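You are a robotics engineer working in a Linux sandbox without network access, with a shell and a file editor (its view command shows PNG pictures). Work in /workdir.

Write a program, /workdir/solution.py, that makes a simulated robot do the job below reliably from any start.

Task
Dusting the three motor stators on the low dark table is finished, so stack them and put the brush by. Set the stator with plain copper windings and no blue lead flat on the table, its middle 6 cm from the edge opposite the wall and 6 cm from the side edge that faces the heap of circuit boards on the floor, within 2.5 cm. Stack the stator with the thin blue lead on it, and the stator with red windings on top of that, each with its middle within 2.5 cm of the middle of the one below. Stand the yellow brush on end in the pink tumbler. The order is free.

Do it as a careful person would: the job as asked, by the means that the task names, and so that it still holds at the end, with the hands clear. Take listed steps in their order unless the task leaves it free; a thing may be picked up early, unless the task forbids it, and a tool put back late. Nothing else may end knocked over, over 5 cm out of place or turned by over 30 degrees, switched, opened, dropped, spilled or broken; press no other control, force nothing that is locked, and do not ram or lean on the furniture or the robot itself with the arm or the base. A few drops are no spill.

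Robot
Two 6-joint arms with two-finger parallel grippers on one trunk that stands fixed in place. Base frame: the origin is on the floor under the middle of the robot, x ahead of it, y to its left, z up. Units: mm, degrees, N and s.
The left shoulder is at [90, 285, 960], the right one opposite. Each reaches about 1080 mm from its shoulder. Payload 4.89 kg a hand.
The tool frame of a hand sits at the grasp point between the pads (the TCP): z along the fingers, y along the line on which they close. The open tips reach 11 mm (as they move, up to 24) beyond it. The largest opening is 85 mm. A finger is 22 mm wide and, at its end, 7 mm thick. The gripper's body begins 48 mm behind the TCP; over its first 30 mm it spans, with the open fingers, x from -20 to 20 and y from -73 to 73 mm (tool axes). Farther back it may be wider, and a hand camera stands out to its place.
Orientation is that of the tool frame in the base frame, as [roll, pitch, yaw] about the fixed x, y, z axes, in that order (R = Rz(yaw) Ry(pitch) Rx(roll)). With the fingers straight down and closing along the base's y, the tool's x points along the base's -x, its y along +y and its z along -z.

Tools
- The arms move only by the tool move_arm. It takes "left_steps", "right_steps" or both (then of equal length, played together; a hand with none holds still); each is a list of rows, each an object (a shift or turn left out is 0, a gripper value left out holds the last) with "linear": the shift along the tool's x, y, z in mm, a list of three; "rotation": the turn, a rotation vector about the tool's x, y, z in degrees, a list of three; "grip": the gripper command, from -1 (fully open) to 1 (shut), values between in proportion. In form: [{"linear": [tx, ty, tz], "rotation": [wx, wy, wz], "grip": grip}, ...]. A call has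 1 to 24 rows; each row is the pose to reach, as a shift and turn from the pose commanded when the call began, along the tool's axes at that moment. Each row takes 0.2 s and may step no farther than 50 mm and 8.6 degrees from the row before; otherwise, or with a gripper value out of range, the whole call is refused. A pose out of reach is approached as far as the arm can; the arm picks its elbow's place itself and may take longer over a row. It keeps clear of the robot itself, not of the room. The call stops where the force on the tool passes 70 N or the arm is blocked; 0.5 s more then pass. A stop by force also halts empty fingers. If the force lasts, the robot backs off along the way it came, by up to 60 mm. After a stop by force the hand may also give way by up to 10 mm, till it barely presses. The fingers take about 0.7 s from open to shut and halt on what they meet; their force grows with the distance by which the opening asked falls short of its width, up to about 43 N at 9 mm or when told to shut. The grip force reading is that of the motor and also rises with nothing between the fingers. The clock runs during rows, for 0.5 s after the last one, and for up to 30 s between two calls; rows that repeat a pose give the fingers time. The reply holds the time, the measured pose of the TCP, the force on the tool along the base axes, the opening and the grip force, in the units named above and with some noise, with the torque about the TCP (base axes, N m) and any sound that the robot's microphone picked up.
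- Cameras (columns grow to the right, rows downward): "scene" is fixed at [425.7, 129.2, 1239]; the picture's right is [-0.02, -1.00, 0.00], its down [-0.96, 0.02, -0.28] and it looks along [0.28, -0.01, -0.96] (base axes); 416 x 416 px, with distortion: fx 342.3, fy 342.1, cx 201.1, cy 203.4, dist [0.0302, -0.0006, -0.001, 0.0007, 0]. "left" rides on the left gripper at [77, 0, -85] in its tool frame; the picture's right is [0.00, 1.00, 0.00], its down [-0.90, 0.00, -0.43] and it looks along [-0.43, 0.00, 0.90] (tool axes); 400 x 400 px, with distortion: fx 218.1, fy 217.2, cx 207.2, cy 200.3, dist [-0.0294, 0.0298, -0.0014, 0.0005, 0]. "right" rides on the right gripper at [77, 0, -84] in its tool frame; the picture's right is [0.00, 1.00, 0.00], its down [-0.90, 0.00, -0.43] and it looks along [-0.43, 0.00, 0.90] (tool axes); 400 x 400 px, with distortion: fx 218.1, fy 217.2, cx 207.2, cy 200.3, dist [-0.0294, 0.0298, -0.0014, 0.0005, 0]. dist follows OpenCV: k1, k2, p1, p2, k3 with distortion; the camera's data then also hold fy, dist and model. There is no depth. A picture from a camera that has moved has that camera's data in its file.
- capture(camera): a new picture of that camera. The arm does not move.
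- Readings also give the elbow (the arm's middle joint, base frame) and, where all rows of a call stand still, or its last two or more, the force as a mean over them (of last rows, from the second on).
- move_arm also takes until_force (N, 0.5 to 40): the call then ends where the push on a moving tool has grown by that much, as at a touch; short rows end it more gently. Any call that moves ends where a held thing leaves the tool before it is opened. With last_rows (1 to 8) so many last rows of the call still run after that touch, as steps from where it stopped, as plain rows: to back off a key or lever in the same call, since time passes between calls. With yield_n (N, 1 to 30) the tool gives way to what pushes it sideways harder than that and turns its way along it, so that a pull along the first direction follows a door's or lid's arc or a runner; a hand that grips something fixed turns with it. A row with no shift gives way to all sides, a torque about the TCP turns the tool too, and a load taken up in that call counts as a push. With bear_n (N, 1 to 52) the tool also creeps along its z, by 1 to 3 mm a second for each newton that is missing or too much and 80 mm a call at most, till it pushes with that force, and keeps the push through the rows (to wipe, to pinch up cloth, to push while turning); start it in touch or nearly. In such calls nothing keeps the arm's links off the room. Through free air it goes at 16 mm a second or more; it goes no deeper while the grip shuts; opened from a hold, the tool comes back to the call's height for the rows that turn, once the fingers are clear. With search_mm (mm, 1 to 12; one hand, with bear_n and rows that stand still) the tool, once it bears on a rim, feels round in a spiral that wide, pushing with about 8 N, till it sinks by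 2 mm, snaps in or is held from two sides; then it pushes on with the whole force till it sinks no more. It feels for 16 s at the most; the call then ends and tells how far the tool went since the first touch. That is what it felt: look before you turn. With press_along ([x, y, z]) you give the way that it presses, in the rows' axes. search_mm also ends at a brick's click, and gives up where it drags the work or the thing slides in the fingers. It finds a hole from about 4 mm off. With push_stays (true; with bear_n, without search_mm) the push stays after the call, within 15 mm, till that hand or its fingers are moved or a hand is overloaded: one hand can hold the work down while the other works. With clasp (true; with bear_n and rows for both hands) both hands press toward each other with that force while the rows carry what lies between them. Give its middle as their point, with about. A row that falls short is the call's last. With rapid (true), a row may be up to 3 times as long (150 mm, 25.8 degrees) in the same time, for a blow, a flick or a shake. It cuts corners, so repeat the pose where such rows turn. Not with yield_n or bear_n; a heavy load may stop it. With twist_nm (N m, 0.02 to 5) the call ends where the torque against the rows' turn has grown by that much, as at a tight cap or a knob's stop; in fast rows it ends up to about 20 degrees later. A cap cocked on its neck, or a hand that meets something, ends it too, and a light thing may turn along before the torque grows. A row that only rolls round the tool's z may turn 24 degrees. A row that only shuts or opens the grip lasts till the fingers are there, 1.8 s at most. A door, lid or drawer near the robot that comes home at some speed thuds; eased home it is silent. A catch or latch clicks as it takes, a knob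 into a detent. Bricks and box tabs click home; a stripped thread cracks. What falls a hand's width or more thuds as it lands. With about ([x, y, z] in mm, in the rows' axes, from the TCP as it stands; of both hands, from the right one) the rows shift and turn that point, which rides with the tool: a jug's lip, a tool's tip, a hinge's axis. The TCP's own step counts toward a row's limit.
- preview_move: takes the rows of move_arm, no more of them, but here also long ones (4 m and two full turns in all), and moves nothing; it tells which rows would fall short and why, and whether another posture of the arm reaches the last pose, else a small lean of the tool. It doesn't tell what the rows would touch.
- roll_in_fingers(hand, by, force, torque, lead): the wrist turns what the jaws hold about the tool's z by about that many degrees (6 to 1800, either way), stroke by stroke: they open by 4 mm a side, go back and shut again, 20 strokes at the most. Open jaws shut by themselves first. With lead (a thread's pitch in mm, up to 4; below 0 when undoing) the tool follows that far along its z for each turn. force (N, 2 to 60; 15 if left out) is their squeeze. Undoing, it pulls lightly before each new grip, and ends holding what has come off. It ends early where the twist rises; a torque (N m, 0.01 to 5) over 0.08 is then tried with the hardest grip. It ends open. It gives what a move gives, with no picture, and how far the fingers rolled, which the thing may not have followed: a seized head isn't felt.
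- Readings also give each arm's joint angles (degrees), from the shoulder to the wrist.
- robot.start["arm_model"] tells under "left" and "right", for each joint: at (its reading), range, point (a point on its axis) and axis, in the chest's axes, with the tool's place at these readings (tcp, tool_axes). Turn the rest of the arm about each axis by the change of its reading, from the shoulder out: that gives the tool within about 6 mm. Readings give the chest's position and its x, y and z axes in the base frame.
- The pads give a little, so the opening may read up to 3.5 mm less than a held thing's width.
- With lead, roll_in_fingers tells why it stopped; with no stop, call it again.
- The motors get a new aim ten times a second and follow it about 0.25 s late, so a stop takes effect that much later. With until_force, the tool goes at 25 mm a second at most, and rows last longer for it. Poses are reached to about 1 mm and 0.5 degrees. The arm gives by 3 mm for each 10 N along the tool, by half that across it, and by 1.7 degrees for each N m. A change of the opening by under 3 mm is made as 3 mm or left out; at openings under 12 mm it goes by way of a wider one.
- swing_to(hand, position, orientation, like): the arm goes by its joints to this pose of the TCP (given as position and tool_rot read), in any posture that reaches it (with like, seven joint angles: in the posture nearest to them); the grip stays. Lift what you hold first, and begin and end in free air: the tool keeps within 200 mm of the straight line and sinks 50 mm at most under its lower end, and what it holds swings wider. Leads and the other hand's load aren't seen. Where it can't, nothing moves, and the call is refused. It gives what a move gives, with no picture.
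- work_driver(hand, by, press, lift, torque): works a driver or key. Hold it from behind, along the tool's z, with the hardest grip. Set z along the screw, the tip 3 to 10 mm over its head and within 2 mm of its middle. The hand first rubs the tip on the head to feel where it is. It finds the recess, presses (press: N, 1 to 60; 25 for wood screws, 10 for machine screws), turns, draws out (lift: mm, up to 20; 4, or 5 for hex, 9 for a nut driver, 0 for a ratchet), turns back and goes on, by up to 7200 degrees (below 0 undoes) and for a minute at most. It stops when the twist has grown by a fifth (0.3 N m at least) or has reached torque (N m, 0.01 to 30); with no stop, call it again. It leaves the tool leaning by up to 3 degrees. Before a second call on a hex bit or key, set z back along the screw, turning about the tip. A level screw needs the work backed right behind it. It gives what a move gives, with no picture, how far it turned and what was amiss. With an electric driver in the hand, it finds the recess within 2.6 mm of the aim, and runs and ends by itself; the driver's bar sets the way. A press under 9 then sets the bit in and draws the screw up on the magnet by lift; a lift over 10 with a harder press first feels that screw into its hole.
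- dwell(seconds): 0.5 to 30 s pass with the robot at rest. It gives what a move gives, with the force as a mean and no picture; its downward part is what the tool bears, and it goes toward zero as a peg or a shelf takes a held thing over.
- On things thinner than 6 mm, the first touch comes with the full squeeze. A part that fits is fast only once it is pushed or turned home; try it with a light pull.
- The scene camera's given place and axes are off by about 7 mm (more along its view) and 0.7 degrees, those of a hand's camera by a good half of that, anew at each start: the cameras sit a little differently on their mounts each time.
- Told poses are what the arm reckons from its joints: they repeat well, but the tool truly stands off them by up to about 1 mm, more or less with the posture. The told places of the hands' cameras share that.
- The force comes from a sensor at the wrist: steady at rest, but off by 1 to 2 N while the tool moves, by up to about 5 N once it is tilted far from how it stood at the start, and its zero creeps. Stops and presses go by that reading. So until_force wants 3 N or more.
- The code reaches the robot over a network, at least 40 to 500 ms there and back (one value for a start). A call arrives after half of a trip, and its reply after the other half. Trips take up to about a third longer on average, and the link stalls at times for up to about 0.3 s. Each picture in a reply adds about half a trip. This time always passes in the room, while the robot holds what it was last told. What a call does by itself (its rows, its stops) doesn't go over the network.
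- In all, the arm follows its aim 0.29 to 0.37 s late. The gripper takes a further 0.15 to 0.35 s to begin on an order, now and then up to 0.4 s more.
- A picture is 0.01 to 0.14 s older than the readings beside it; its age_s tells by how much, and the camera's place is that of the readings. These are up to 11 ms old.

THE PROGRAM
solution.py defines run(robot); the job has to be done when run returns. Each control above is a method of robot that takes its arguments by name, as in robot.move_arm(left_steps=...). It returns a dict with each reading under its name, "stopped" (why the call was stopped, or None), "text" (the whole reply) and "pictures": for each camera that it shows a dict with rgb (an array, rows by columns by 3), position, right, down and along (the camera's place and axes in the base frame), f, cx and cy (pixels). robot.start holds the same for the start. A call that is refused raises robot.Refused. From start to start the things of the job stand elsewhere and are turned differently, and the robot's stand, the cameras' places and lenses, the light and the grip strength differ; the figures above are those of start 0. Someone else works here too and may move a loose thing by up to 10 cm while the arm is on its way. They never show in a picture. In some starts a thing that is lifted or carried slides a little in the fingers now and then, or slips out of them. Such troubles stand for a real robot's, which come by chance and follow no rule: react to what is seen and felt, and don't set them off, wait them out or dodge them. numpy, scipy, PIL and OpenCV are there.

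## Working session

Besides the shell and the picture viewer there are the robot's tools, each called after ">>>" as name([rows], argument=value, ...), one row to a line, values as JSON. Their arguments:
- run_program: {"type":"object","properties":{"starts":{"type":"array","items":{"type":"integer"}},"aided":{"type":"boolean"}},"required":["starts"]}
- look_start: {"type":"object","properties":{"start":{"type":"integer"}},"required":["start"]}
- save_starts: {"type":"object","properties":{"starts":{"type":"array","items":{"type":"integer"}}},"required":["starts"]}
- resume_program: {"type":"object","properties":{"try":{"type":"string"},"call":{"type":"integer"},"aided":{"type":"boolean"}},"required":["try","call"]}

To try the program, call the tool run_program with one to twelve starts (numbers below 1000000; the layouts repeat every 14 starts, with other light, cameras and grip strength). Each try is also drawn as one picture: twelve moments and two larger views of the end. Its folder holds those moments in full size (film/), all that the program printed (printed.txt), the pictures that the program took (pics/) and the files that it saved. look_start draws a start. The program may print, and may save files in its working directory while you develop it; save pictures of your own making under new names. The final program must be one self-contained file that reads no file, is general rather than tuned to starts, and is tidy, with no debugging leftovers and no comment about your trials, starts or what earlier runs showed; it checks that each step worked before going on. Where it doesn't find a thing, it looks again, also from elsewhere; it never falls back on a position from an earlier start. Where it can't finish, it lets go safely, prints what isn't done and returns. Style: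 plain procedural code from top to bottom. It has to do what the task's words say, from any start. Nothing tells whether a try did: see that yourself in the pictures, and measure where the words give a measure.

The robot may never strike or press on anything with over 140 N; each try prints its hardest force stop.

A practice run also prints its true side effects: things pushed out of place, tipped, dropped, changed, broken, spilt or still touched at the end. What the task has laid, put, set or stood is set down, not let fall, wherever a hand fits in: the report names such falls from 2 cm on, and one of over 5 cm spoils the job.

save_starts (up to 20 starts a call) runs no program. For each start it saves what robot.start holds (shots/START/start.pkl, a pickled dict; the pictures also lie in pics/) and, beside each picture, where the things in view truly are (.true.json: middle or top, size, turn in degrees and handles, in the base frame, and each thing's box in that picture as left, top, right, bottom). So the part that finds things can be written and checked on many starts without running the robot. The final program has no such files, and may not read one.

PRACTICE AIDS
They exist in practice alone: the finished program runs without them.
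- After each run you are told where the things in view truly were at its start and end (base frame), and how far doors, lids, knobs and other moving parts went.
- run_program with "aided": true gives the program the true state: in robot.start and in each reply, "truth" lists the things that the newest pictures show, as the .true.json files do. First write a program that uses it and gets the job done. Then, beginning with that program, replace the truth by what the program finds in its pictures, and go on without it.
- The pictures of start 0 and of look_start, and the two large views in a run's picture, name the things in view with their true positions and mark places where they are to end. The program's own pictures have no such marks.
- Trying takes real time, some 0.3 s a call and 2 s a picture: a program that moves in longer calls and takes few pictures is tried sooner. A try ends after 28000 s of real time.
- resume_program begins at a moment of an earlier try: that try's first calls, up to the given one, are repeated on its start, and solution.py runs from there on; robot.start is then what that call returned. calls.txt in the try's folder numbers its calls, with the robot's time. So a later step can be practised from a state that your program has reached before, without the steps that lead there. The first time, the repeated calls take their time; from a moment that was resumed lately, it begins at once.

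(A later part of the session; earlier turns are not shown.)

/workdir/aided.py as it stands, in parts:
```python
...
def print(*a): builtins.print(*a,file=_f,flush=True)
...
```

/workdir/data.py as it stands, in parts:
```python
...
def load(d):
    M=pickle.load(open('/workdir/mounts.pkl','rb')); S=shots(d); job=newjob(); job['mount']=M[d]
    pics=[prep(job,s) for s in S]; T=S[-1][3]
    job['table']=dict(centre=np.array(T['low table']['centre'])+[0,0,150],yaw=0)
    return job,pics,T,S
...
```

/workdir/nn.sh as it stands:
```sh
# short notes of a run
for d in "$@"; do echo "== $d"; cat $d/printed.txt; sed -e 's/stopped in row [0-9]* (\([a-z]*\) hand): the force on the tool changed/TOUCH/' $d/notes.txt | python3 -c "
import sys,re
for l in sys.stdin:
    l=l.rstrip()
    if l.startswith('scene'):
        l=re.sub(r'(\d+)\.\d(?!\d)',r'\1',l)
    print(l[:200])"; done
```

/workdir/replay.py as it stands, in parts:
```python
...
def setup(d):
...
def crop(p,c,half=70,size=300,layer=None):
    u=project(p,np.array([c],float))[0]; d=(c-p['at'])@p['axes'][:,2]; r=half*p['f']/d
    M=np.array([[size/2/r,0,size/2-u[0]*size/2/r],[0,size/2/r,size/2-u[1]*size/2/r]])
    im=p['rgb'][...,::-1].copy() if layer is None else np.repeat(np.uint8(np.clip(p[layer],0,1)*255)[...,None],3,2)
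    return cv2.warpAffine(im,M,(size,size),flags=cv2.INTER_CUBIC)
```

>>> run_program(starts=[111,112,113,114,115,116,117,118,119,120,121,125])

```text
start 111: the program ran to its end; ended at 122 s after 60 calls; force stops 0; side effects: none; picture: runs/016_start111/film.png
truly, at the start (base frame, mm): copper stator middle [639.0, 75.0, 326.0], turned -107.0 degrees; low table middle [732.0, 140.0, 150.0], turned -90.0 degrees; stator with a blue lead middle [644.0, -27.0, 324.0], turned -149.0 degrees; red stator middle [725.0, 221.0, 319.0], turned -128.0 degrees; yellow brush middle [544.0, 133.0, 305.0], turned 12.0 degrees; pink tumbler middle [870.0, -20.0, 349.0], turned -90.0 degrees; plastic lever middle [668.0, 288.0, 303.0], turned 7.0 degrees; small red screwdriver middle [724.0, 308.0, 306.0], turned 8.0 degrees; brown screwdriver middle [716.0, 161.0, 313.0], turned -32.0 degrees; white capacitor middle [608.0, 182.0, 303.0], turned -82.0 degrees; pale blue box capacitor middle [633.0, 181.0, 302.0], turned -38.0 degrees; yellow screwdriver middle [788.0, 228.0, 309.0], turned -45.0 degrees; ceramic resistor middle [657.0, 168.0, 302.0], turned 2.0 degrees; adapter cord middle [928.0, -66.0, 391.0]
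truly, at the end (base frame, mm): copper stator middle [639.0, 75.0, 326.0], turned -107.0 degrees; low table middle [732.0, 140.0, 150.0], turned -90.0 degrees; stator with a blue lead middle [644.0, -27.0, 324.0], turned -149.0 degrees; red stator middle [725.0, 221.0, 319.0], turned -128.0 degrees; yellow brush middle [853.0, -13.0, 381.0], turned -19.0 degrees; pink tumbler middle [870.0, -21.0, 349.0], turned -90.0 degrees; plastic lever middle [668.0, 288.0, 303.0], turned 7.0 degrees; small red screwdriver middle [724.0, 308.0, 306.0], turned 8.0 degrees
Not done: the copper stator is not in its place in the stack
Not done: the blue stator is not in its place in the stack
Not done: the red stator is not in its place in the stack
Not done: the job was broken off (TypeError("can't multiply sequence by non-int of type 'numpy.bool'"))

start 112: the program ran to its end; ended at 312 s after 172 calls; force stops 0; side effects: none; picture: runs/016_start112/film.png
truly, at the start (base frame, mm): copper stator middle [639.0, 125.0, 326.0], turned -107.0 degrees; low table middle [731.0, 190.0, 150.0], turned -90.0 degrees; stator with a blue lead middle [723.0, 21.0, 324.0], turned -156.0 degrees; red stator middle [725.0, 271.0, 319.0], turned -128.0 degrees; yellow brush middle [544.0, 183.0, 305.0], turned 12.0 degrees; pink tumbler middle [838.0, 34.0, 349.0], turned 87.0 degrees; brown screwdriver middle [716.0, 211.0, 313.0], turned -32.0 degrees; plastic lever middle [668.0, 339.0, 303.0], turned 7.0 degrees; white capacitor middle [608.0, 232.0, 303.0], turned -82.0 degrees; pale blue box capacitor middle [633.0, 231.0, 302.0], turned -38.0 degrees; small red screwdriver middle [724.0, 358.0, 306.0], turned 8.0 degrees; yellow screwdriver middle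 [788.0, 278.0, 309.0], turned -45.0 degrees; ceramic resistor middle [657.0, 218.0, 302.0], turned 2.0 degrees; beige plastic scrap middle [678.0, 206.0, 304.0], turned -70.0 degrees; adapter cord middle [928.0, -16.0, 391.0]; remote control middle [814.0, 290.0, 311.0], turned -49.0 degrees
truly, at the end (base frame, mm): copper stator middle [594.0, 50.0, 326.0], turned -107.0 degrees; low table middle [731.0, 190.0, 150.0], turned -90.0 degrees; stator with a blue lead middle [582.0, 41.0, 373.0], turned -141.0 degrees; red stator middle [595.0, 49.0, 413.0], turned -128.0 degrees; yellow brush middle [857.0, 30.0, 382.0], turned 164.0 degrees; pink tumbler middle [838.0, 34.0, 349.0], turned 87.0 degrees; plastic lever middle [668.0, 339.0, 303.0], turned 7.0 degrees; small red screwdriver middle [724.0, 358.0, 306.0], turned 8.0 degrees; brown screwdriver middle [716.0, 211.0, 313.0], turned -32.0 degrees; white capacitor middle [608.0, 232.0, 303.0], turned -82.0 degrees; pale blue box capacitor middle [633.0, 231.0, 302.0], turned -38.0 degrees; yellow screwdriver middle [788.0, 278.0, 309.0], turned -45.0 degrees

start 113: the program ran to its end; ended at 336 s after 176 calls; force stops 0; side effects: none; picture: runs/016_start113/film.png
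truly, at the start (base frame, mm): copper stator middle [632.0, 16.0, 326.0], turned 124.0 degrees; low table middle [732.0, 140.0, 150.0], turned -90.0 degrees; stator with a blue lead middle [737.0, 1.0, 324.0], turned -98.0 degrees; red stator middle [725.0, 221.0, 319.0], turned -128.0 degrees; yellow brush middle [544.0, 133.0, 305.0], turned 12.0 degrees; pink tumbler middle [868.0, -30.0, 349.0], turned -10.0 degrees; brown screwdriver middle [716.0, 161.0, 313.0], turned -32.0 degrees; plastic lever middle [668.0, 288.0, 303.0], turned 7.0 degrees; small red screwdriver middle [724.0, 308.0, 306.0], turned 8.0 degrees; white capacitor middle [608.0, 182.0, 303.0], turned -82.0 degrees; pale blue box capacitor middle [633.0, 181.0, 302.0], turned -38.0 degrees; small dark blue capacitor middle [625.0, 173.0, 303.0], turned -15.0 degrees; yellow screwdriver middle [788.0, 228.0, 309.0], turned -45.0 degrees; small black capacitor middle [627.0, 165.0, 303.0], turned 7.0 degrees; ceramic resistor middle [657.0, 168.0, 302.0], turned 2.0 degrees; beige plastic scrap middle [678.0, 156.0, 304.0], turned -70.0 degrees
truly, at the end (base frame, mm): copper stator middle [595.0, -6.0, 326.0], turned 124.0 degrees; low table middle [732.0, 140.0, 150.0], turned -90.0 degrees; stator with a blue lead middle [587.0, -13.0, 373.0], turned -128.0 degrees; red stator middle [598.0, -1.0, 413.0], turned -128.0 degrees; yellow brush middle [884.0, -23.0, 382.0], turned -150.0 degrees; pink tumbler middle [867.0, -30.0, 349.0], turned -10.0 degrees; plastic lever middle [668.0, 288.0, 303.0], turned 7.0 degrees; small red screwdriver middle [724.0, 308.0, 306.0], turned 8.0 degrees

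start 114: the program ran to its end; ended at 353 s after 173 calls; force stops 0; side effects: none; picture: runs/016_start114/film.png
truly, at the start (base frame, mm): copper stator middle [645.0, -7.0, 326.0], turned -56.0 degrees; low table middle [731.0, 140.0, 150.0], turned -90.0 degrees; stator with a blue lead middle [737.0, 1.0, 324.0], turned -98.0 degrees; red stator middle [725.0, 221.0, 319.0], turned -128.0 degrees; yellow brush middle [544.0, 133.0, 305.0], turned 12.0 degrees; pink tumbler middle [870.0, -20.0, 349.0], turned -90.0 degrees; brown screwdriver middle [716.0, 161.0, 313.0], turned -32.0 degrees; white capacitor middle [608.0, 182.0, 303.0], turned -82.0 degrees; plastic lever middle [668.0, 289.0, 303.0], turned 7.0 degrees; small dark blue capacitor middle [625.0, 173.0, 303.0], turned -15.0 degrees; pale blue box capacitor middle [633.0, 181.0, 302.0], turned -38.0 degrees; small dark blue capacitor middle [648.0, 177.0, 305.0], turned -20.0 degrees; ceramic resistor middle [657.0, 168.0, 302.0], turned 2.0 degrees; small red screwdriver middle [724.0, 308.0, 306.0], turned 8.0 degrees; beige plastic scrap middle [678.0, 156.0, 304.0], turned -70.0 degrees; yellow screwdriver middle [788.0, 228.0, 309.0], turned -45.0 degrees
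truly, at the end (base frame, mm): copper stator middle [590.0, 2.0, 326.0], turned -56.0 degrees; low table middle [732.0, 140.0, 150.0], turned -90.0 degrees; stator with a blue lead middle [581.0, -10.0, 373.0], turned -128.0 degrees; red stator middle [592.0, 0.0, 413.0], turned -128.0 degrees; yellow brush middle [887.0, -29.0, 382.0], turned 147.0 degrees; pink tumbler middle [870.0, -20.0, 349.0], turned -90.0 degrees; plastic lever middle [668.0, 289.0, 303.0], turned 7.0 degrees; small red screwdriver middle [724.0, 308.0, 306.0], turned 8.0 degrees

start 115: the program ran to its end; ended at 384 s after 176 calls; force stops 0; side effects: none; picture: runs/016_start115/film.png
truly, at the start (base frame, mm): copper stator middle [619.0, -70.0, 326.0], turned 93.0 degrees; low table middle [732.0, 90.0, 150.0], turned -90.0 degrees; stator with a blue lead middle [760.0, -66.0, 324.0], turned -2.0 degrees; red stator middle [725.0, 171.0, 319.0], turned -128.0 degrees; yellow brush middle [544.0, 83.0, 305.0], turned 12.0 degrees; pink tumbler middle [870.0, -70.0, 349.0], turned -90.0 degrees; small red screwdriver middle [724.0, 258.0, 306.0], turned 8.0 degrees; plastic lever middle [668.0, 238.0, 303.0], turned 7.0 degrees; yellow screwdriver middle [788.0, 178.0, 309.0], turned -45.0 degrees; brown screwdriver middle [716.0, 111.0, 313.0], turned -32.0 degrees; remote control middle [814.0, 190.0, 311.0], turned -49.0 degrees; small dark blue capacitor middle [648.0, 127.0, 305.0], turned -20.0 degrees; pale blue box capacitor middle [633.0, 131.0, 302.0], turned -38.0 degrees; white capacitor middle [608.0, 132.0, 303.0], turned -82.0 degrees; small dark blue capacitor middle [625.0, 123.0, 303.0], turned -15.0 degrees; ceramic resistor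 middle [657.0, 118.0, 302.0], turned 2.0 degrees
truly, at the end (base frame, mm): copper stator middle [592.0, -54.0, 326.0], turned 92.0 degrees; low table middle [732.0, 90.0, 150.0], turned -90.0 degrees; stator with a blue lead middle [604.0, -42.0, 373.0], turned 43.0 degrees; red stator middle [592.0, -48.0, 413.0], turned -128.0 degrees; yellow brush middle [889.0, -66.0, 382.0], turned -167.0 degrees; pink tumbler middle [870.0, -70.0, 349.0], turned -90.0 degrees

start 116: the program ran to its end; ended at 453 s after 229 calls; force stops 0; side effects: none; picture: runs/016_start116/film.png
truly, at the start (base frame, mm): copper stator middle [633.0, 17.0, 326.0], turned 105.0 degrees; low table middle [732.0, 140.0, 150.0], turned -90.0 degrees; stator with a blue lead middle [737.0, 1.0, 324.0], turned -98.0 degrees; red stator middle [725.0, 221.0, 319.0], turned -128.0 degrees; yellow brush middle [544.0, 133.0, 305.0], turned 12.0 degrees; pink tumbler middle [870.0, -20.0, 349.0], turned -90.0 degrees; adapter cord middle [928.0, -66.0, 391.0]; adapter plug middle [935.0, 50.0, 880.0], turned -90.0 degrees; plastic lever middle [668.0, 288.0, 303.0], turned 7.0 degrees; small red screwdriver middle [724.0, 308.0, 306.0], turned 8.0 degrees; brown screwdriver middle [716.0, 161.0, 313.0], turned -32.0 degrees; yellow screwdriver middle [788.0, 228.0, 309.0], turned -45.0 degrees; white capacitor middle [608.0, 182.0, 303.0], turned -82.0 degrees
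truly, at the end (base frame, mm): copper stator middle [591.0, -4.0, 326.0], turned 104.0 degrees; low table middle [732.0, 140.0, 150.0], turned -90.0 degrees; stator with a blue lead middle [585.0, 9.0, 372.0], turned 125.0 degrees; red stator middle [592.0, -3.0, 413.0], turned -128.0 degrees; yellow brush middle [885.0, -33.0, 382.0], turned 146.0 degrees; pink tumbler middle [870.0, -20.0, 349.0], turned -90.0 degrees; plastic lever middle [668.0, 288.0, 303.0], turned 7.0 degrees; small red screwdriver middle [724.0, 308.0, 306.0], turned 8.0 degrees

start 117: the program ran to its end; ended at 446 s after 198 calls; force stops 0; side effects: none; picture: runs/016_start117/film.png
truly, at the start (base frame, mm): copper stator middle [567.0, -17.0, 326.0], turned 151.0 degrees; low table middle [682.0, 140.0, 150.0], turned -90.0 degrees; stator with a blue lead middle [687.0, 1.0, 324.0], turned -98.0 degrees; red stator middle [675.0, 221.0, 319.0], turned -128.0 degrees; yellow brush middle [494.0, 133.0, 305.0], turned 12.0 degrees; pink tumbler middle [820.0, -20.0, 349.0], turned -90.0 degrees; small red screwdriver middle [674.0, 308.0, 306.0], turned 8.0 degrees; plastic lever middle [618.0, 288.0, 303.0], turned 7.0 degrees; yellow screwdriver middle [738.0, 228.0, 309.0], turned -45.0 degrees; brown screwdriver middle [666.0, 161.0, 313.0], turned -32.0 degrees; adapter cord middle [878.0, -66.0, 391.0]; adapter plug middle [885.0, 50.0, 880.0], turned -90.0 degrees; small dark blue capacitor middle [598.0, 177.0, 305.0], turned -20.0 degrees; small black capacitor middle [555.0, 197.0, 303.0], turned -80.0 degrees; remote control middle [764.0, 240.0, 311.0], turned -49.0 degrees; pale blue box capacitor middle [583.0, 181.0, 302.0], turned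 -38.0 degrees
truly, at the end (base frame, mm): copper stator middle [541.0, -1.0, 326.0], turned 151.0 degrees; low table middle [682.0, 140.0, 150.0], turned -90.0 degrees; stator with a blue lead middle [527.0, -8.0, 373.0], turned -141.0 degrees; red stator middle [536.0, 2.0, 413.0], turned -143.0 degrees; yellow brush middle [838.0, -26.0, 382.0], turned 161.0 degrees; pink tumbler middle [819.0, -20.0, 349.0], turned -90.0 degrees; plastic lever middle [618.0, 288.0, 303.0], turned 7.0 degrees; small red screwdriver middle [674.0, 308.0, 306.0], turned 8.0 degrees; yellow screwdriver middle [738.0, 228.0, 309.0], turned -45.0 degrees; brown screwdriver middle [666.0, 161.0, 313.0], turned -32.0 degrees

start 118: the program ran to its end; ended at 307 s after 175 calls; force stops 0; side effects: none; picture: runs/016_start118/film.png
truly, at the start (base frame, mm): copper stator middle [621.0, -24.0, 326.0], turned -171.0 degrees; low table middle [732.0, 140.0, 150.0], turned -90.0 degrees; stator with a blue lead middle [737.0, 1.0, 324.0], turned -98.0 degrees; red stator middle [725.0, 221.0, 319.0], turned -128.0 degrees; yellow brush middle [544.0, 133.0, 305.0], turned 12.0 degrees; pink tumbler middle [889.0, -20.0, 349.0], turned 69.0 degrees; brown screwdriver middle [716.0, 161.0, 313.0], turned -32.0 degrees; white capacitor middle [608.0, 182.0, 303.0], turned -82.0 degrees; pale blue box capacitor middle [633.0, 181.0, 302.0], turned -38.0 degrees; plastic lever middle [668.0, 288.0, 303.0], turned 7.0 degrees; ceramic resistor middle [657.0, 168.0, 302.0], turned 2.0 degrees; beige plastic scrap middle [678.0, 156.0, 304.0], turned -70.0 degrees; small red screwdriver middle [724.0, 308.0, 306.0], turned 8.0 degrees; yellow screwdriver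 middle [788.0, 228.0, 309.0], turned -45.0 degrees; remote control middle [814.0, 240.0, 311.0], turned -49.0 degrees; white plastic scrap middle [562.0, 41.0, 301.0], turned -80.0 degrees
truly, at the end (base frame, mm): copper stator middle [594.0, 0.0, 326.0], turned -171.0 degrees; low table middle [732.0, 140.0, 150.0], turned -90.0 degrees; stator with a blue lead middle [583.0, -11.0, 373.0], turned -128.0 degrees; red stator middle [592.0, 1.0, 413.0], turned -128.0 degrees; yellow brush middle [905.0, -33.0, 383.0], turned 147.0 degrees; pink tumbler middle [889.0, -20.0, 349.0], turned 69.0 degrees; plastic lever middle [668.0, 288.0, 303.0], turned 7.0 degrees; small red screwdriver middle [724.0, 308.0, 306.0], turned 8.0 degrees

start 119: the program ran to its end; ended at 420 s after 200 calls; force stops 0; side effects: none; picture: runs/016_start119/film.png
truly, at the start (base frame, mm): copper stator middle [570.0, 29.0, 326.0], turned -171.0 degrees; low table middle [682.0, 140.0, 150.0], turned -90.0 degrees; stator with a blue lead middle [687.0, 1.0, 324.0], turned -98.0 degrees; red stator middle [675.0, 221.0, 319.0], turned -128.0 degrees; yellow brush middle [494.0, 133.0, 305.0], turned 12.0 degrees; pink tumbler middle [776.0, -26.0, 349.0], turned -163.0 degrees; yellow screwdriver middle [738.0, 228.0, 309.0], turned -45.0 degrees; remote control middle [764.0, 240.0, 311.0], turned -49.0 degrees; small red screwdriver middle [674.0, 308.0, 306.0], turned 8.0 degrees; plastic lever middle [618.0, 288.0, 303.0], turned 7.0 degrees; brown screwdriver middle [666.0, 161.0, 313.0], turned -32.0 degrees; pump cover middle [783.0, 143.0, 311.0], turned -75.0 degrees; small dark blue capacitor middle [598.0, 177.0, 305.0], turned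 -20.0 degrees; beige plastic scrap middle [628.0, 156.0, 304.0], turned -70.0 degrees; ceramic resistor middle [607.0, 168.0, 302.0], turned 2.0 degrees; pale blue box capacitor middle [583.0, 181.0, 302.0], turned -38.0 degrees
truly, at the end (base frame, mm): copper stator middle [545.0, -2.0, 326.0], turned -171.0 degrees; low table middle [682.0, 140.0, 150.0], turned -90.0 degrees; stator with a blue lead middle [535.0, -12.0, 373.0], turned -127.0 degrees; red stator middle [544.0, -2.0, 413.0], turned -128.0 degrees; yellow brush middle [795.0, -30.0, 382.0], turned 158.0 degrees; pink tumbler middle [776.0, -26.0, 349.0], turned -163.0 degrees; plastic lever middle [618.0, 288.0, 303.0], turned 7.0 degrees; small red screwdriver middle [674.0, 308.0, 306.0], turned 8.0 degrees; yellow screwdriver middle [738.0, 228.0, 309.0], turned -45.0 degrees; brown screwdriver middle [666.0, 161.0, 313.0], turned -32.0 degrees

start 120: the program ran to its end; ended at 332 s after 172 calls; force stops 0; side effects: none; picture: runs/016_start120/film.png
truly, at the start (base frame, mm): copper stator middle [643.0, 25.0, 326.0], turned -106.0 degrees; low table middle [732.0, 190.0, 150.0], turned -90.0 degrees; stator with a blue lead middle [737.0, 51.0, 324.0], turned -98.0 degrees; red stator middle [725.0, 271.0, 319.0], turned -128.0 degrees; yellow brush middle [544.0, 183.0, 305.0], turned 12.0 degrees; pink tumbler middle [870.0, 30.0, 349.0], turned -90.0 degrees; brown screwdriver middle [716.0, 211.0, 313.0], turned -32.0 degrees; adapter cord middle [928.0, -16.0, 391.0]; white capacitor middle [608.0, 232.0, 303.0], turned -82.0 degrees; pale blue box capacitor middle [633.0, 231.0, 302.0], turned -38.0 degrees; plastic lever middle [668.0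, 338.0, 303.0], turned 7.0 degrees; ceramic resistor middle [657.0, 218.0, 302.0], turned 2.0 degrees; beige plastic scrap middle [678.0, 206.0, 304.0], turned -70.0 degrees; small red screwdriver middle [724.0, 358.0, 306.0], turned 8.0 degrees; yellow screwdriver middle [788.0, 278.0, 309.0], turned -45.0 degrees; white plastic scrap middle [562.0, 91.0, 301.0], turned -80.0 degrees
truly, at the end (base frame, mm): copper stator middle [592.0, 49.0, 326.0], turned -106.0 degrees; low table middle [732.0, 190.0, 150.0], turned -90.0 degrees; stator with a blue lead middle [584.0, 36.0, 373.0], turned -128.0 degrees; red stator middle [595.0, 47.0, 413.0], turned -128.0 degrees; yellow brush middle [887.0, 23.0, 382.0], turned 164.0 degrees; pink tumbler middle [870.0, 30.0, 349.0], turned -90.0 degrees; plastic lever middle [668.0, 338.0, 303.0], turned 7.0 degrees; small red screwdriver middle [724.0, 358.0, 306.0], turned 8.0 degrees; brown screwdriver middle [716.0, 211.0, 313.0], turned -32.0 degrees; white capacitor middle [608.0, 232.0, 303.0], turned -82.0 degrees; yellow screwdriver middle [788.0, 278.0, 309.0], turned -45.0 degrees; pale blue box capacitor middle [633.0, 231.0, 302.0], turned -38.0 degrees

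start 121: the program ran to its end; ended at 347 s after 171 calls; force stops 0; side effects: none; picture: runs/016_start121/film.png
truly, at the start (base frame, mm): copper stator middle [538.0, 19.0, 326.0], turned -78.0 degrees; low table middle [682.0, 190.0, 150.0], turned -90.0 degrees; stator with a blue lead middle [687.0, 51.0, 324.0], turned -98.0 degrees; red stator middle [675.0, 271.0, 319.0], turned -128.0 degrees; yellow brush middle [494.0, 183.0, 305.0], turned 12.0 degrees; pink tumbler middle [820.0, 30.0, 349.0], turned -90.0 degrees; adapter cord middle [878.0, -16.0, 391.0]; yellow screwdriver middle [738.0, 278.0, 309.0], turned -45.0 degrees; small red screwdriver middle [674.0, 358.0, 306.0], turned 8.0 degrees; remote control middle [764.0, 290.0, 311.0], turned -49.0 degrees; plastic lever middle [618.0, 338.0, 303.0], turned 7.0 degrees; brown screwdriver middle [666.0, 211.0, 313.0], turned -32.0 degrees; pump cover middle [784.0, 193.0, 311.0], turned -75.0 degrees; small dark blue capacitor middle [598.0, 227.0, 305.0], turned -20.0 degrees
truly, at the end (base frame, mm): copper stator middle [540.0, 53.0, 326.0], turned -78.0 degrees; low table middle [682.0, 190.0, 150.0], turned -90.0 degrees; stator with a blue lead middle [533.0, 39.0, 373.0], turned -128.0 degrees; red stator middle [544.0, 50.0, 413.0], turned -128.0 degrees; yellow brush middle [837.0, 24.0, 382.0], turned 163.0 degrees; pink tumbler middle [820.0, 30.0, 349.0], turned -90.0 degrees; plastic lever middle [618.0, 338.0, 303.0], turned 7.0 degrees; small red screwdriver middle [674.0, 358.0, 306.0], turned 8.0 degrees; brown screwdriver middle [666.0, 211.0, 313.0], turned -32.0 degrees; yellow screwdriver middle [738.0, 278.0, 309.0], turned -45.0 degrees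; white capacitor middle [558.0, 232.0, 303.0], turned -82.0 degrees; pale blue box capacitor middle [583.0, 231.0, 302.0], turned -38.0 degrees; ceramic resistor middle [607.0, 218.0, 302.0], turned 2.0 degrees

start 125: the program ran to its end; ended at 392 s after 212 calls; force stops 0; side effects: none; picture: runs/016_start125/film.png
truly, at the start (base frame, mm): copper stator middle [639.0, 75.0, 326.0], turned -107.0 degrees; low table middle [732.0, 140.0, 150.0], turned -90.0 degrees; stator with a blue lead middle [644.0, -27.0, 324.0], turned -149.0 degrees; red stator middle [725.0, 221.0, 319.0], turned -128.0 degrees; yellow brush middle [544.0, 133.0, 305.0], turned 12.0 degrees; pink tumbler middle [870.0, -20.0, 349.0], turned -90.0 degrees; brown screwdriver middle [716.0, 161.0, 313.0], turned -32.0 degrees; plastic lever middle [668.0, 288.0, 303.0], turned 7.0 degrees; small red screwdriver middle [724.0, 308.0, 306.0], turned 8.0 degrees; small dark blue capacitor middle [648.0, 177.0, 305.0], turned -20.0 degrees; white capacitor middle [608.0, 182.0, 303.0], turned -82.0 degrees; pale blue box capacitor middle [633.0, 181.0, 302.0], turned -38.0 degrees; yellow screwdriver middle [788.0, 228.0, 309.0], turned -45.0 degrees; ceramic resistor middle [657.0, 168.0, 302.0], turned 2.0 degrees; beige plastic scrap middle [678.0, 156.0, 304.0], turned -70.0 degrees; remote control middle [814.0, 240.0, 311.0], turned -49.0 degrees
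truly, at the end (base frame, mm): copper stator middle [592.0, 0.0, 326.0], turned -108.0 degrees; low table middle [732.0, 140.0, 150.0], turned -90.0 degrees; stator with a blue lead middle [581.0, -12.0, 373.0], turned -135.0 degrees; red stator middle [593.0, -4.0, 413.0], turned -128.0 degrees; yellow brush middle [886.0, -29.0, 382.0], turned 146.0 degrees; pink tumbler middle [870.0, -20.0, 349.0], turned -90.0 degrees; plastic lever middle [668.0, 288.0, 303.0], turned 7.0 degrees; small red screwdriver middle [724.0, 308.0, 306.0], turned 8.0 degrees
```

```bash
cd /workdir && sh nn.sh runs/016_start111 runs/016_start125 runs/016_start116; python3 summ.py 'runs/016_*'
```

```text
== runs/016_start111
Not done: the copper stator is not in its place in the stack
Not done: the blue stator is not in its place in the stack
Not done: the red stator is not in its place in the stack
Not done: the job was broken off (TypeError("can't multiply sequence by non-int of type 'numpy.bool'"))
scene [870 -19 398] 0.73 0.00 [544 134 306 11 0] 0.80 flat ((red [727 222 333] 28 0.80 0.21 0.00) (copper [638 75 342] 30 0.77 0.06 0.00) (blue [656 -19 337] 27 0.63 0.03 0.21)) [827 -28 436]
brush plan left 32.9 [32.0 7.0 50.0] -33.4 8
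brush hover [2.6 -0.7 0.0] 0.86
held [36.7 6.4 12.3] 2.24
look [0.0 2.0 0.0] 0.61 -33.4 8 4.53
in [850.0 -12.2 429.3] [851.4 -12.4 434.6] 426.8 TOUCH
hidden 0.91 0.00
scene [870 -21 398] 0.67 0.83 [771 250 315 -42 -13] 0.34 flat ((red [728 223 333] 28 0.80 0.21 0.00) (copper [638 75 342] 30 0.77 0.05 0.00) (blue [658 -18 338] 26 0.63 0.03 0.23)) [833 -10 436]
== runs/016_start125
scene [870 -21 398] 0.74 0.00 [543 132 306 11 0] 0.80 flat ((red [726 220 333] 28 0.80 0.20 0.00) (copper [638 73 342] 30 0.77 0.05 0.00) (blue [657 -20 337] 26 0.63 0.03 0.18)) [827 -30 436]
brush plan left 34.7 [32.0 7.0 50.0] -33.5 8
brush hover [3.9 -0.7 -0.1] 0.85
held [30.6 6.9 49.4] 0.24
look [-2.0 2.0 0.0] 0.58 -33.5 8 7.20
in [876.7 -25.0 437.3] [877.0 -24.4 438.2] 425.7 TOUCH
hidden 0.96 0.00
scene [870 -21 398] 0.68 1.00 [888 -33 405 150 -73] 0.50 flat ((red [726 221 333] 28 0.79 0.21 0.00) (copper [638 73 342] 30 0.76 0.05 0.00) (blue [656 -21 335] 27 0.63 0.03 0.20)) [894 -36 436]
inspect blue [655.5 -21.5 340.6] 0.71 300.0 30 0.38
plan left 74.0 [660.0 -29.3 332.0] [180.0 0.0 -60.0] 70 [745.8 1.1 377.0] 345.0 -240.0
hover [1.2 1.5 0.0]
around [-0.5 0.9 -0.0] 0.58
slide [-10.0 0.0 -5.0] [-0.0 -0.0 -1.0] 0.51
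slide [-10.0 0.0 -5.0] [-0.0 -0.0 -0.0] 0.62
down [745.8 1.1 332.0] [744.8 1.1 332.2] TOUCH
scene [870 -21 398] 0.68 1.00 [898 -41 419 -35 59] 0.61 flat ((red [726 220 333] 28 0.80 0.21 0.00) (copper [638 73 342] 30 0.78 0.05 0.00) (blue [741 8 338] 27 0.65 0.02 0.41)) [894 -36 436]
inspect copper [639.0 72.4 346.3] 0.79 300.0 72 0.30
plan left 0.00 [639.0 72.4 332.0] [-180.0 0.0 -108.0] 84 [591.4 -1.6 377.0] 345.0 72.0
hover [-1.4 -0.4 0.0]
around [-0.3 -1.0 0.0] 0.65
slide [1.0 -0.0 -12.0] [-0.0 -0.0 -1.0] 0.43
slide [1.0 -0.0 -12.0] [-0.0 -0.0 -5.0] 0.67
down [591.4 -1.6 337.0] [590.8 -1.0 338.2] TOUCH
scene [870 -21 398] 0.68 1.00 [900 -40 421 -30 57] 0.60 flat ((red [726 220 333] 28 0.79 0.20 0.00) (copper [590 -1 341] 30 0.73 0.05 0.00) (blue [741 8 337] 27 0.65 0.02 0.38)) [894 -36 436]
inspect blue [741.1 9.1 340.2] 0.69 300.0 30 0.42
plan left 7.20 [741.1 9.1 332.0] [180.0 0.0 -150.0] 78 [651.6 59.3 377.0] 345.0 45.0
hover [0.3 -0.1 0.0]
around [8.7 5.0 -0.0] 0.42
slide [-10.0 -0.0 -5.0] [-0.0 -0.0 -2.0] 0.42
slide [-10.0 -0.0 -5.0] [-0.0 -0.0 -2.0] 0.45
below [0.4 -1.0 0.0]
down [591.2 -2.5 382.0] [591.5 -2.3 381.2] TOUCH
scene [870 -21 398] 0.69 1.00 [900 -43 419 -35 47] 0.50 on edge ((red [726 221 333] 28 0.80 0.20 0.00) (blue [591 -3 385] 26 0.64 0.03 0.22)) [894 -36 436]
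inspect red [726.2 220.2 334.1] 0.84 300.0 52 0.52
plan left 3.46 [726.2 220.2 332.0] [-180.0 0.0 -128.0] 78 [644.2 64.6 377.0] 345.0 52.0
hover [-1.0 0.6 0.0]
around [-0.0 -0.0 0.0] 0.74
slide [0.0 0.0 -2.0] [-0.0 -0.0 -2.0] 0.72
slide [0.0 0.0 -2.0] [-0.0 -0.0 -0.0] 0.72
below [0.8 0.3 0.0]
down [592.0 -2.9 425.0] [592.7 -2.7 427.1] TOUCH
scene [870 -21 398] 0.68 1.00 [896 -40 418 -38 65] 0.60 flat ((red [593 -4 426] 27 0.72 0.20 0.03)) [894 -37 436]
== runs/016_start116
scene [871 -23 398] 0.73 0.00 [543 131 305 11 0] 0.81 flat ((red [727 220 332] 28 0.79 0.21 0.00) (copper [633 19 343] 30 0.77 0.06 0.07) (blue [740 14 338] 27 0.67 0.04 0.52)) [827 -23 436]
brush plan left 37.0 [32.0 7.0 50.0] -33.6 8
brush hover [4.2 -0.8 -0.4] 0.85
held [30.6 6.8 49.7] 0.35
look [0.0 2.0 0.0] 0.60 -33.6 8 9.67
in [876.9 -26.9 437.3] [877.2 -27.3 438.7] 425.6 TOUCH
hidden 0.96 0.00
scene [871 -23 398] 0.70 1.00 [899 -46 420 -32 53] 0.59 flat ((red [727 220 332] 28 0.80 0.21 0.00) (copper [632 18 341] 31 0.77 0.05 0.05) (blue [740 14 339] 26 0.68 0.04 0.58)) [891 -40 436]
inspect copper [633.6 18.1 347.5] 0.81 300.0 14 0.35
plan left 0.00 [633.6 18.1 332.0] [-180.0 0.0 -166.0] 84 [591.7 -1.7 377.0] 345.0 14.0
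hover [1.2 -0.2 0.0]
around [1.0 0.2 -0.0] 0.50
slide [-1.0 -0.0 -12.0] [-0.0 -0.0 -0.0] 0.52
slide [-1.0 -0.0 -12.0] [-0.0 -0.0 -0.0] 0.56
down [591.7 -1.7 332.0] [591.1 -1.8 333.6] TOUCH
scene [871 -23 398] 0.70 1.00 [915 -53 383 -29 4] 0.46 flat ((red [726 220 332] 28 0.80 0.21 0.00) (copper [591 -2 343] 30 0.75 0.06 0.00) (blue [740 14 338] 27 0.68 0.03 0.67)) [890 -38 436]
inspect blue [740.2 13.3 340.3] 0.74 300.0 82 0.37
plan left 5.85 [740.2 13.3 332.0] [-180.0 0.0 -98.0] 78 [644.5 65.6 377.0] 345.0 52.0
hover None
scene [871 -23 398] 0.70 1.00 [897 -46 421 -38 56] 0.60 flat ((red [726 219 332] 28 0.79 0.21 0.00) (copper [590 -3 341] 31 0.75 0.05 0.00) (blue [799 1 337] 27 0.65 0.04 0.38)) [891 -39 436]
inspect blue [798.3 1.1 340.8] 0.74 300.0 84 0.35
plan left 199.4 [789.4 2.1 332.0] [180.0 -24.0 -6.0] 78 [663.9 56.3 377.0] 345.0 39.0
hover [-1.7 1.3 0.0]
scene [871 -23 398] 0.69 1.00 [914 -53 398 -28 19] 0.52 flat ((red [726 220 332] 28 0.79 0.21 0.00) (copper [591 -2 343] 30 0.74 0.06 0.00) (blue [798 1 337] 28 0.65 0.03 0.43)) [891 -39 436]
inspect blue [797.9 1.5 341.2] 0.74 300.0 84 0.39
plan left 214.7 [797.9 1.5 332.0] [180.0 -24.0 -6.0] 78 [658.1 51.7 377.0] 345.0 39.0
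hover [-1.5 1.1 0.0]
around [-2.0 0.2 -0.0] 0.75
slide [0.2 0.0 -5.4] [-0.0 -0.0 -0.0] 0.76
slide [0.2 0.0 -5.4] [-0.0 -0.0 -1.0] 0.58
below [0.7 -0.6 0.0]
down [592.0 -3.0 381.0] [592.2 -3.6 381.9] TOUCH
scene [871 -23 398] 0.70 1.00 [902 -47 418 -30 46] 0.58 flat ((red [726 219 333] 28 0.79 0.21 0.00) (blue [591 -3 385] 27 0.61 0.03 0.54)) [890 -38 436]
inspect red [726.5 219.6 334.8] 0.84 300.0 52 0.55
plan left 3.74 [726.5 219.6 332.0] [-180.0 0.0 -128.0] 78 [643.9 64.8 377.0] 345.0 52.0
hover [-0.6 1.3 0.0]
around [-0.0 -0.0 0.0] 0.75
slide [0.0 0.0 -2.0] [-0.0 -0.0 -0.0] 0.71
slide [0.0 0.0 -2.0] [-0.0 -0.0 -0.0] 0.74
below [0.9 1.2 0.0]
down [591.9 -1.8 425.0] [592.4 -2.8 426.6] TOUCH
scene [871 -23 398] 0.70 1.00 [915 -54 386 -29 7] 0.49 flat ((red [591 -4 426] 27 0.75 0.20 0.14)) [891 -39 436]
016_start111 61 held 37/12 Not done: the copper stator is not in its place in the stack
Not done: the blue stator is not in its place in the stack
Not done: the red stator is not in its place in the stack
Not done: the job was broken off (TypeError("can't multiply sequence by non-int of type 'numpy.bool'"))
016_start112 173 held 30/56 
016_start113 177 held 31/60 
016_start114 174 held 31/49 
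016_start115 177 held 31/33 
016_start116 230 held 31/50; hover None 
016_start117 199 held 31/55; hover None 
016_start118 176 held 30/46 
016_start119 201 held 30/55; hover None 
016_start120 173 held 29/55 
016_start121 172 held 32/59 
016_start125 213 held 31/49 
around 0.00..10.03; below 0.50..3.58; bh score 0.84..0.87; bh shift 2.00..4.20; blue blueness 0.16..1.20; blue radius 26.50..28.10; blue redness 0.02..0.04; blue score 0.61..0.70; copper blueness 0.00..0.07; copper radius 30.30..31.30; copper redness 0.04..0.07; copper score 0.70..0.78; down dz -0.80..4.20; handle 0.91..0.96; head 0.00..0.00; held cost 0.10..2.24; hover 0.14..3.45; inspect margin 0.18..0.55; inspect score 0.68..0.86; inspect z blue 334.80..341.20; inspect z copper 341.90..347.50; inspect z red 332.70..335.40; look off 2.00..4.47; look score 0.56..0.63; lying 0.76..0.83; notstand 0.00..0.01; plan cost 0.00..214.70; red blueness 0.00..0.23; red radius 27.50..28.70; red redness 0.19..0.22; red score 0.71..0.82; rim 0.66..0.77; slide fit 0.36..0.81; stand 0.83..1.00
```

View /workdir/runs/016_start125/film.png

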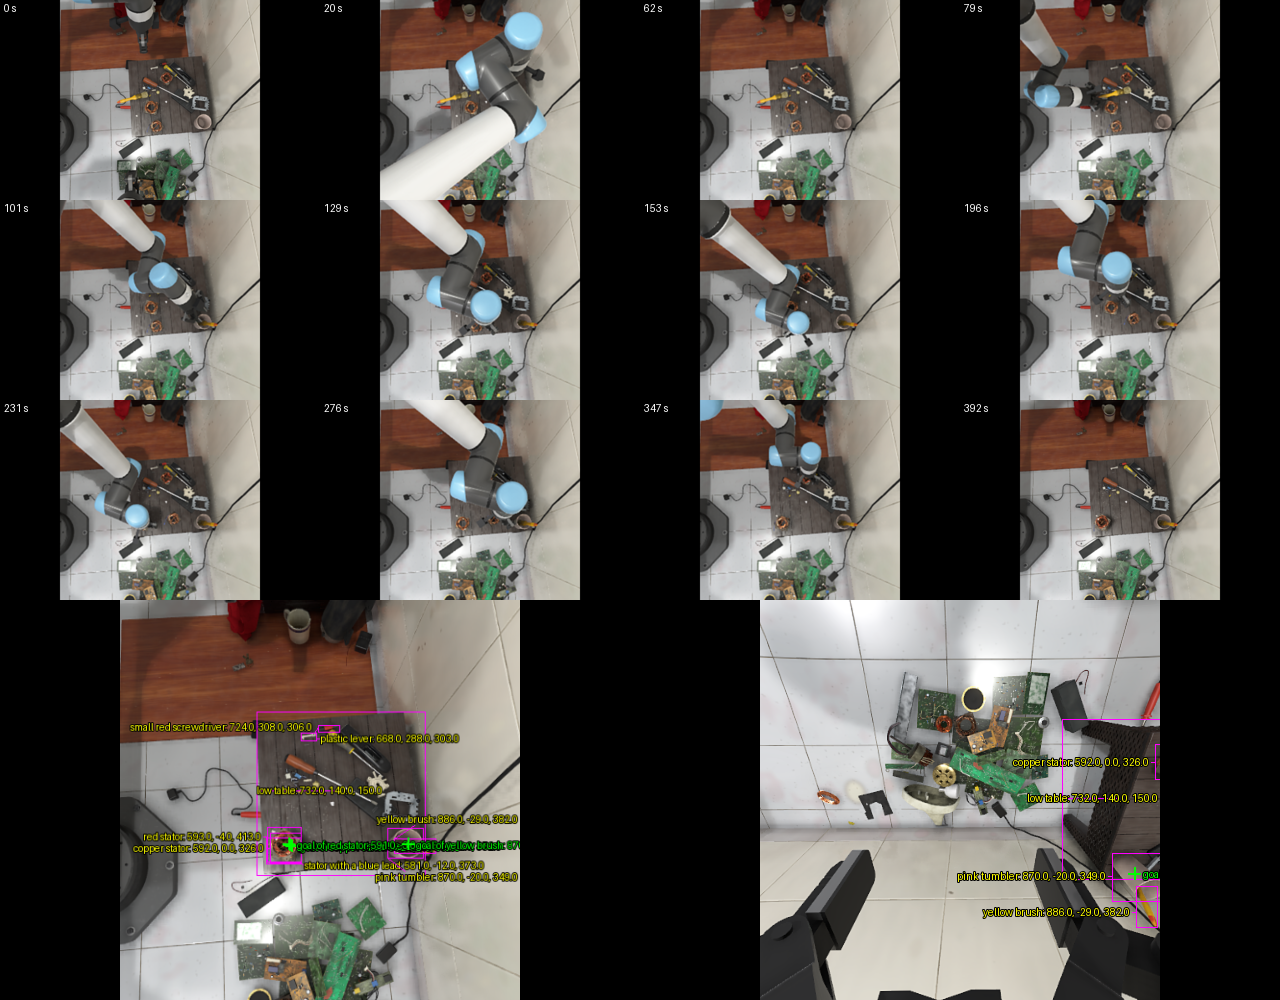

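```bash
cd /workdir && cat replay.py; python3 - <<'E'
import pickle,numpy as np
log=pickle.load(open('runs/016_start116/log.pkl','rb'))
for i,(n,k,r) in enumerate(log):
    if 125<i<190:
        if n=='move_arm':
            h='left' if 'left_steps' in k else 'right'
            print(i,n,h,len(k[h+'_steps']),k.get('until_force'),r[h+'_position'],r[h+'_tool_rot'],r[h+'_contact_force'],r[h+'_finger_gap'],(r['stopped'] or '')[:90])
        else: print(i,n,k.get('camera'))
E
```

```text
"""Replays a logged run through the current source; gives access to job/scene at each read_scene."""
import time,pickle,glob,numpy as np,cv2,sys,types
np.set_printoptions(precision=2,suppress=True,linewidth=200)
G={'note':lambda *a:None}
for f in sorted(glob.glob('/workdir/src/[a-x]_*.py')): exec(compile(open(f).read(),f,'exec'),G)
globals().update({k:v for k,v in G.items() if not k.startswith('__')})
def shots(d):
    log=pickle.load(open(d+'/log.pkl','rb')); out=[]; T={}
    for i,(n,kw,r) in enumerate(log):
        T=dict(T); T.update({t['name']:t for t in r.get('truth',[]) or []})
        if 'left_position' in r: rd=r
        if n=='capture': out.append((kw['camera'],rd,r['pictures'][kw['camera']],T,i))
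    return out
def setup(d):
    "job and all pictures of a run, calibrated like the program did"
    import os
    S=shots(d); cf=d+'/cal2.pkl'; job={'mount':{},'colour':{}}
    def prep(s):
        job['reading']=s[1]; return prepare(job,s[0],s[2])
    if not os.path.exists(cf):
        log=pickle.load(open(d+'/log.pkl','rb')); job['reading']=log[0][2]
        table=fit_table([prepare(job,c,r) for c,r in log[0][2]['pictures'].items()],np.array([700.,0,300]),range(-20,21,4),400,5)
        for h,ss in(('right',S[:6]),('left',S[6:12])):
            P=[prep(s) for s in ss]; job['mount'][h],table=calibrate(P,table); job['colour'][h]=table_colour(P,table)
        pickle.dump((job['mount'],job['colour'],table),open(cf,'wb'))
    job['mount'],job['colour'],job['table']=pickle.load(open(cf,'rb'))
    pics=[add_colours(prep(s),job['colour'][s[0]]) for s in S]
    for p,s in zip(pics,S): p['T']=s[3]; p['call']=s[4]; p['rd']=s[1]
    return job,pics
def crop(p,c,half=70,size=300,layer=None):
    u=project(p,np.array([c],float))[0]; d=(c-p['at'])@p['axes'][:,2]; r=half*p['f']/d
    M=np.array([[size/2/r,0,size/2-u[0]*size/2/r],[0,size/2/r,size/2-u[1]*size/2/r]])
    im=p['rgb'][...,::-1].copy() if layer is None else np.repeat(np.uint8(np.clip(p[layer],0,1)*255)[...,None],3,2)
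    return cv2.warpAffine(im,M,(size,size),flags=cv2.INTER_CUBIC)
126 move_arm left 3 None [819.8, 20.4, 474.1] [-179.8, 0.6, -139.6] [0.1, -0.7, 0.0] 85.3 
127 capture left
128 move_arm left 3 None [820.1, 20.3, 520.0] [-179.8, 0.6, -139.6] [-0.7, 0.2, -0.4] 85.3 
129 move_arm left 16 None [803.9, -27.4, 519.4] [179.9, 0.4, 100.4] [-0.7, -0.5, -0.8] 85.3 
130 move_arm left 3 None [804.3, -26.0, 473.8] [180.0, 1.1, 100.4] [-0.4, 0.3, -0.5] 85.3 
131 capture left
132 preview_move None
133 move_arm left 3 None [804.0, -25.6, 520.6] [180.0, 1.1, 100.4] [-0.5, 0.1, -0.9] 85.3 
134 move_arm left 15 None [789.1, 1.5, 519.7] [179.9, -24.0, -5.7] [-1.3, -0.8, -1.5] 78.3 
135 move_arm left 4 None [790.1, 3.0, 385.9] [-179.8, -24.0, -6.2] [-0.2, -1.6, -0.9] 78.3 
136 capture left
137 move_arm left 12 6 [790.0, 1.5, 349.9] [180.0, -24.0, -6.1] [-0.8, -0.9, 0.8] 78.9 stopped in row 10 (left hand): the force on the tool changed by as much as was asked; the 
138 move_arm left 2 None [789.9, 1.5, 349.9] [180.0, -24.0, -6.1] [-0.6, -1.3, 0.9] 78.9 
139 move_arm left 5 None [789.9, 2.3, 419.8] [-179.8, -24.0, -6.2] [-1.0, -0.9, -1.4] 78.3 
140 move_arm left 4 None [789.3, 2.5, 519.8] [-179.8, -24.0, -6.2] [0.0, -0.9, -1.5] 78.3 
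141 move_arm left 8 None [762.7, 167.8, 620.5] [179.9, -3.0, 42.4] [0.2, -0.6, -0.8] 85.3 
142 capture left
143 move_arm left 11 None [708.4, 175.5, 620.5] [-180.0, -3.0, 122.3] [-0.4, -0.2, -0.7] 85.3 
144 capture left
145 move_arm left 7 None [762.0, 243.6, 529.6] [-167.4, -6.1, 165.2] [0.1, 0.0, -0.6] 85.3 
146 capture left
147 move_arm left 6 None [714.0, 31.2, 528.8] [167.2, -5.9, 169.4] [-1.3, 0.1, 0.0] 85.3 
148 capture left
149 move_arm left 7 None [695.2, 115.8, 621.0] [179.9, -3.1, -147.9] [-0.1, -0.8, -0.6] 85.3 
150 capture left
151 move_arm left 12 None [747.9, 99.8, 620.3] [179.6, -3.2, -67.7] [-0.5, -0.4, -0.7] 85.3 
152 capture left
153 move_arm left 10 None [819.5, 20.0, 520.9] [-179.9, 1.3, -139.4] [-0.7, -0.2, -0.5] 85.3 
154 move_arm left 3 None [819.9, 19.9, 472.4] [-180.0, 0.6, -139.4] [-0.4, -0.4, -0.6] 85.3 
155 capture left
156 move_arm left 3 None [819.9, 19.7, 520.4] [-180.0, 0.7, -139.4] [-0.9, -0.1, -0.5] 85.3 
157 move_arm left 17 None [803.6, -26.7, 519.8] [180.0, 0.7, 100.4] [-0.4, 0.1, -0.5] 85.3 
158 move_arm left 3 None [804.0, -26.4, 473.1] [179.9, 1.0, 100.5] [0.0, -0.1, -0.2] 85.3 
159 capture left
160 preview_move None
161 move_arm left 3 None [803.9, -26.7, 520.4] [179.9, 1.0, 100.5] [-0.3, -0.2, -0.6] 85.3 
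162 move_arm left 15 None [797.8, 2.1, 519.9] [180.0, -23.7, -6.1] [-0.8, -1.0, -1.2] 78.3 
163 move_arm left 4 None [798.0, 1.2, 385.0] [179.9, -24.0, -6.0] [-0.7, -0.9, -0.7] 78.3 
164 capture left
165 move_arm left 12 6 [798.5, 1.3, 332.4] [179.9, -24.0, -6.0] [-0.2, -1.3, -0.2] 78.3 
166 move_arm left 2 None [798.4, 1.2, 332.9] [180.0, -24.0, -6.0] [-0.7, -1.9, 0.7] 56.3 
167 capture left
168 move_arm left 3 None [797.5, 1.9, 375.6] [179.9, -24.0, -5.9] [-1.0, -1.1, -5.3] 56.3 
169 capture left
170 move_arm left 22 None [695.1, 38.2, 376.8] [-166.2, -2.3, 158.8] [0.5, -0.3, -4.3] 56.3 
171 move_arm left 9 None [658.7, 51.7, 377.3] [-179.9, -23.9, -141.1] [0.8, 0.0, -3.7] 56.3 
172 move_arm left 2 None [657.8, 52.1, 401.8] [179.9, -24.3, -141.0] [0.6, 0.0, -4.5] 56.3 
173 capture left
174 move_arm left 5 None [592.1, -3.6, 402.0] [179.8, -23.9, -140.9] [0.5, 0.2, -4.4] 56.3 
175 move_arm left 22 5 [592.2, -3.6, 381.9] [179.8, -23.8, -140.9] [0.2, -0.1, -2.9] 56.0 stopped in row 14 (left hand): the force on the tool changed by as much as was asked; the 
176 move_arm left 2 None [592.2, -3.8, 382.0] [179.7, -23.8, -140.9] [0.4, -1.3, 0.1] 78.9 
177 move_arm left 5 None [592.3, -3.8, 452.1] [180.0, -23.7, -140.9] [0.3, 0.4, -1.0] 78.9 
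178 move_arm left 3 None [591.6, -3.6, 519.3] [179.9, -23.7, -140.9] [-0.1, -0.1, -1.0] 78.9 
179 move_arm left 11 None [748.0, 99.4, 621.1] [179.8, -3.2, -67.6] [0.1, -0.8, -0.4] 84.7 
180 capture left
181 move_arm left 12 None [694.6, 116.2, 621.1] [-179.7, -3.0, -148.1] [0.1, 0.0, -0.8] 84.7 
182 capture left
183 move_arm left 7 None [714.3, 31.1, 528.6] [167.4, -6.2, 169.4] [-1.6, 0.4, -0.4] 84.7 
184 capture left
185 move_arm left 6 None [761.9, 244.3, 529.6] [-167.3, -5.9, 165.2] [0.0, -0.2, -1.0] 84.7 
186 capture left
187 move_arm left 7 None [707.9, 174.5, 620.9] [179.7, -3.4, 122.5] [-0.4, -0.5, -0.5] 84.7 
188 capture left
189 move_arm left 12 None [762.9, 168.4, 620.7] [-179.9, -2.9, 42.4] [-0.8, -0.3, -0.8] 84.7 
```

```bash
cd /workdir && python3 - <<'E'
from replay import *
job,pics=setup('runs/016_start116')
P={p['call']:p for p in pics}
c=np.array([798.,1,337])
ims=[crop(P[k],c,110,400) for k in (127,131,136,164,167,169)]
cv2.imwrite('/tmp/v.png',np.vstack([np.hstack(ims[:3]),np.hstack(ims[3:])]))
E
```

```text
(no output)
```

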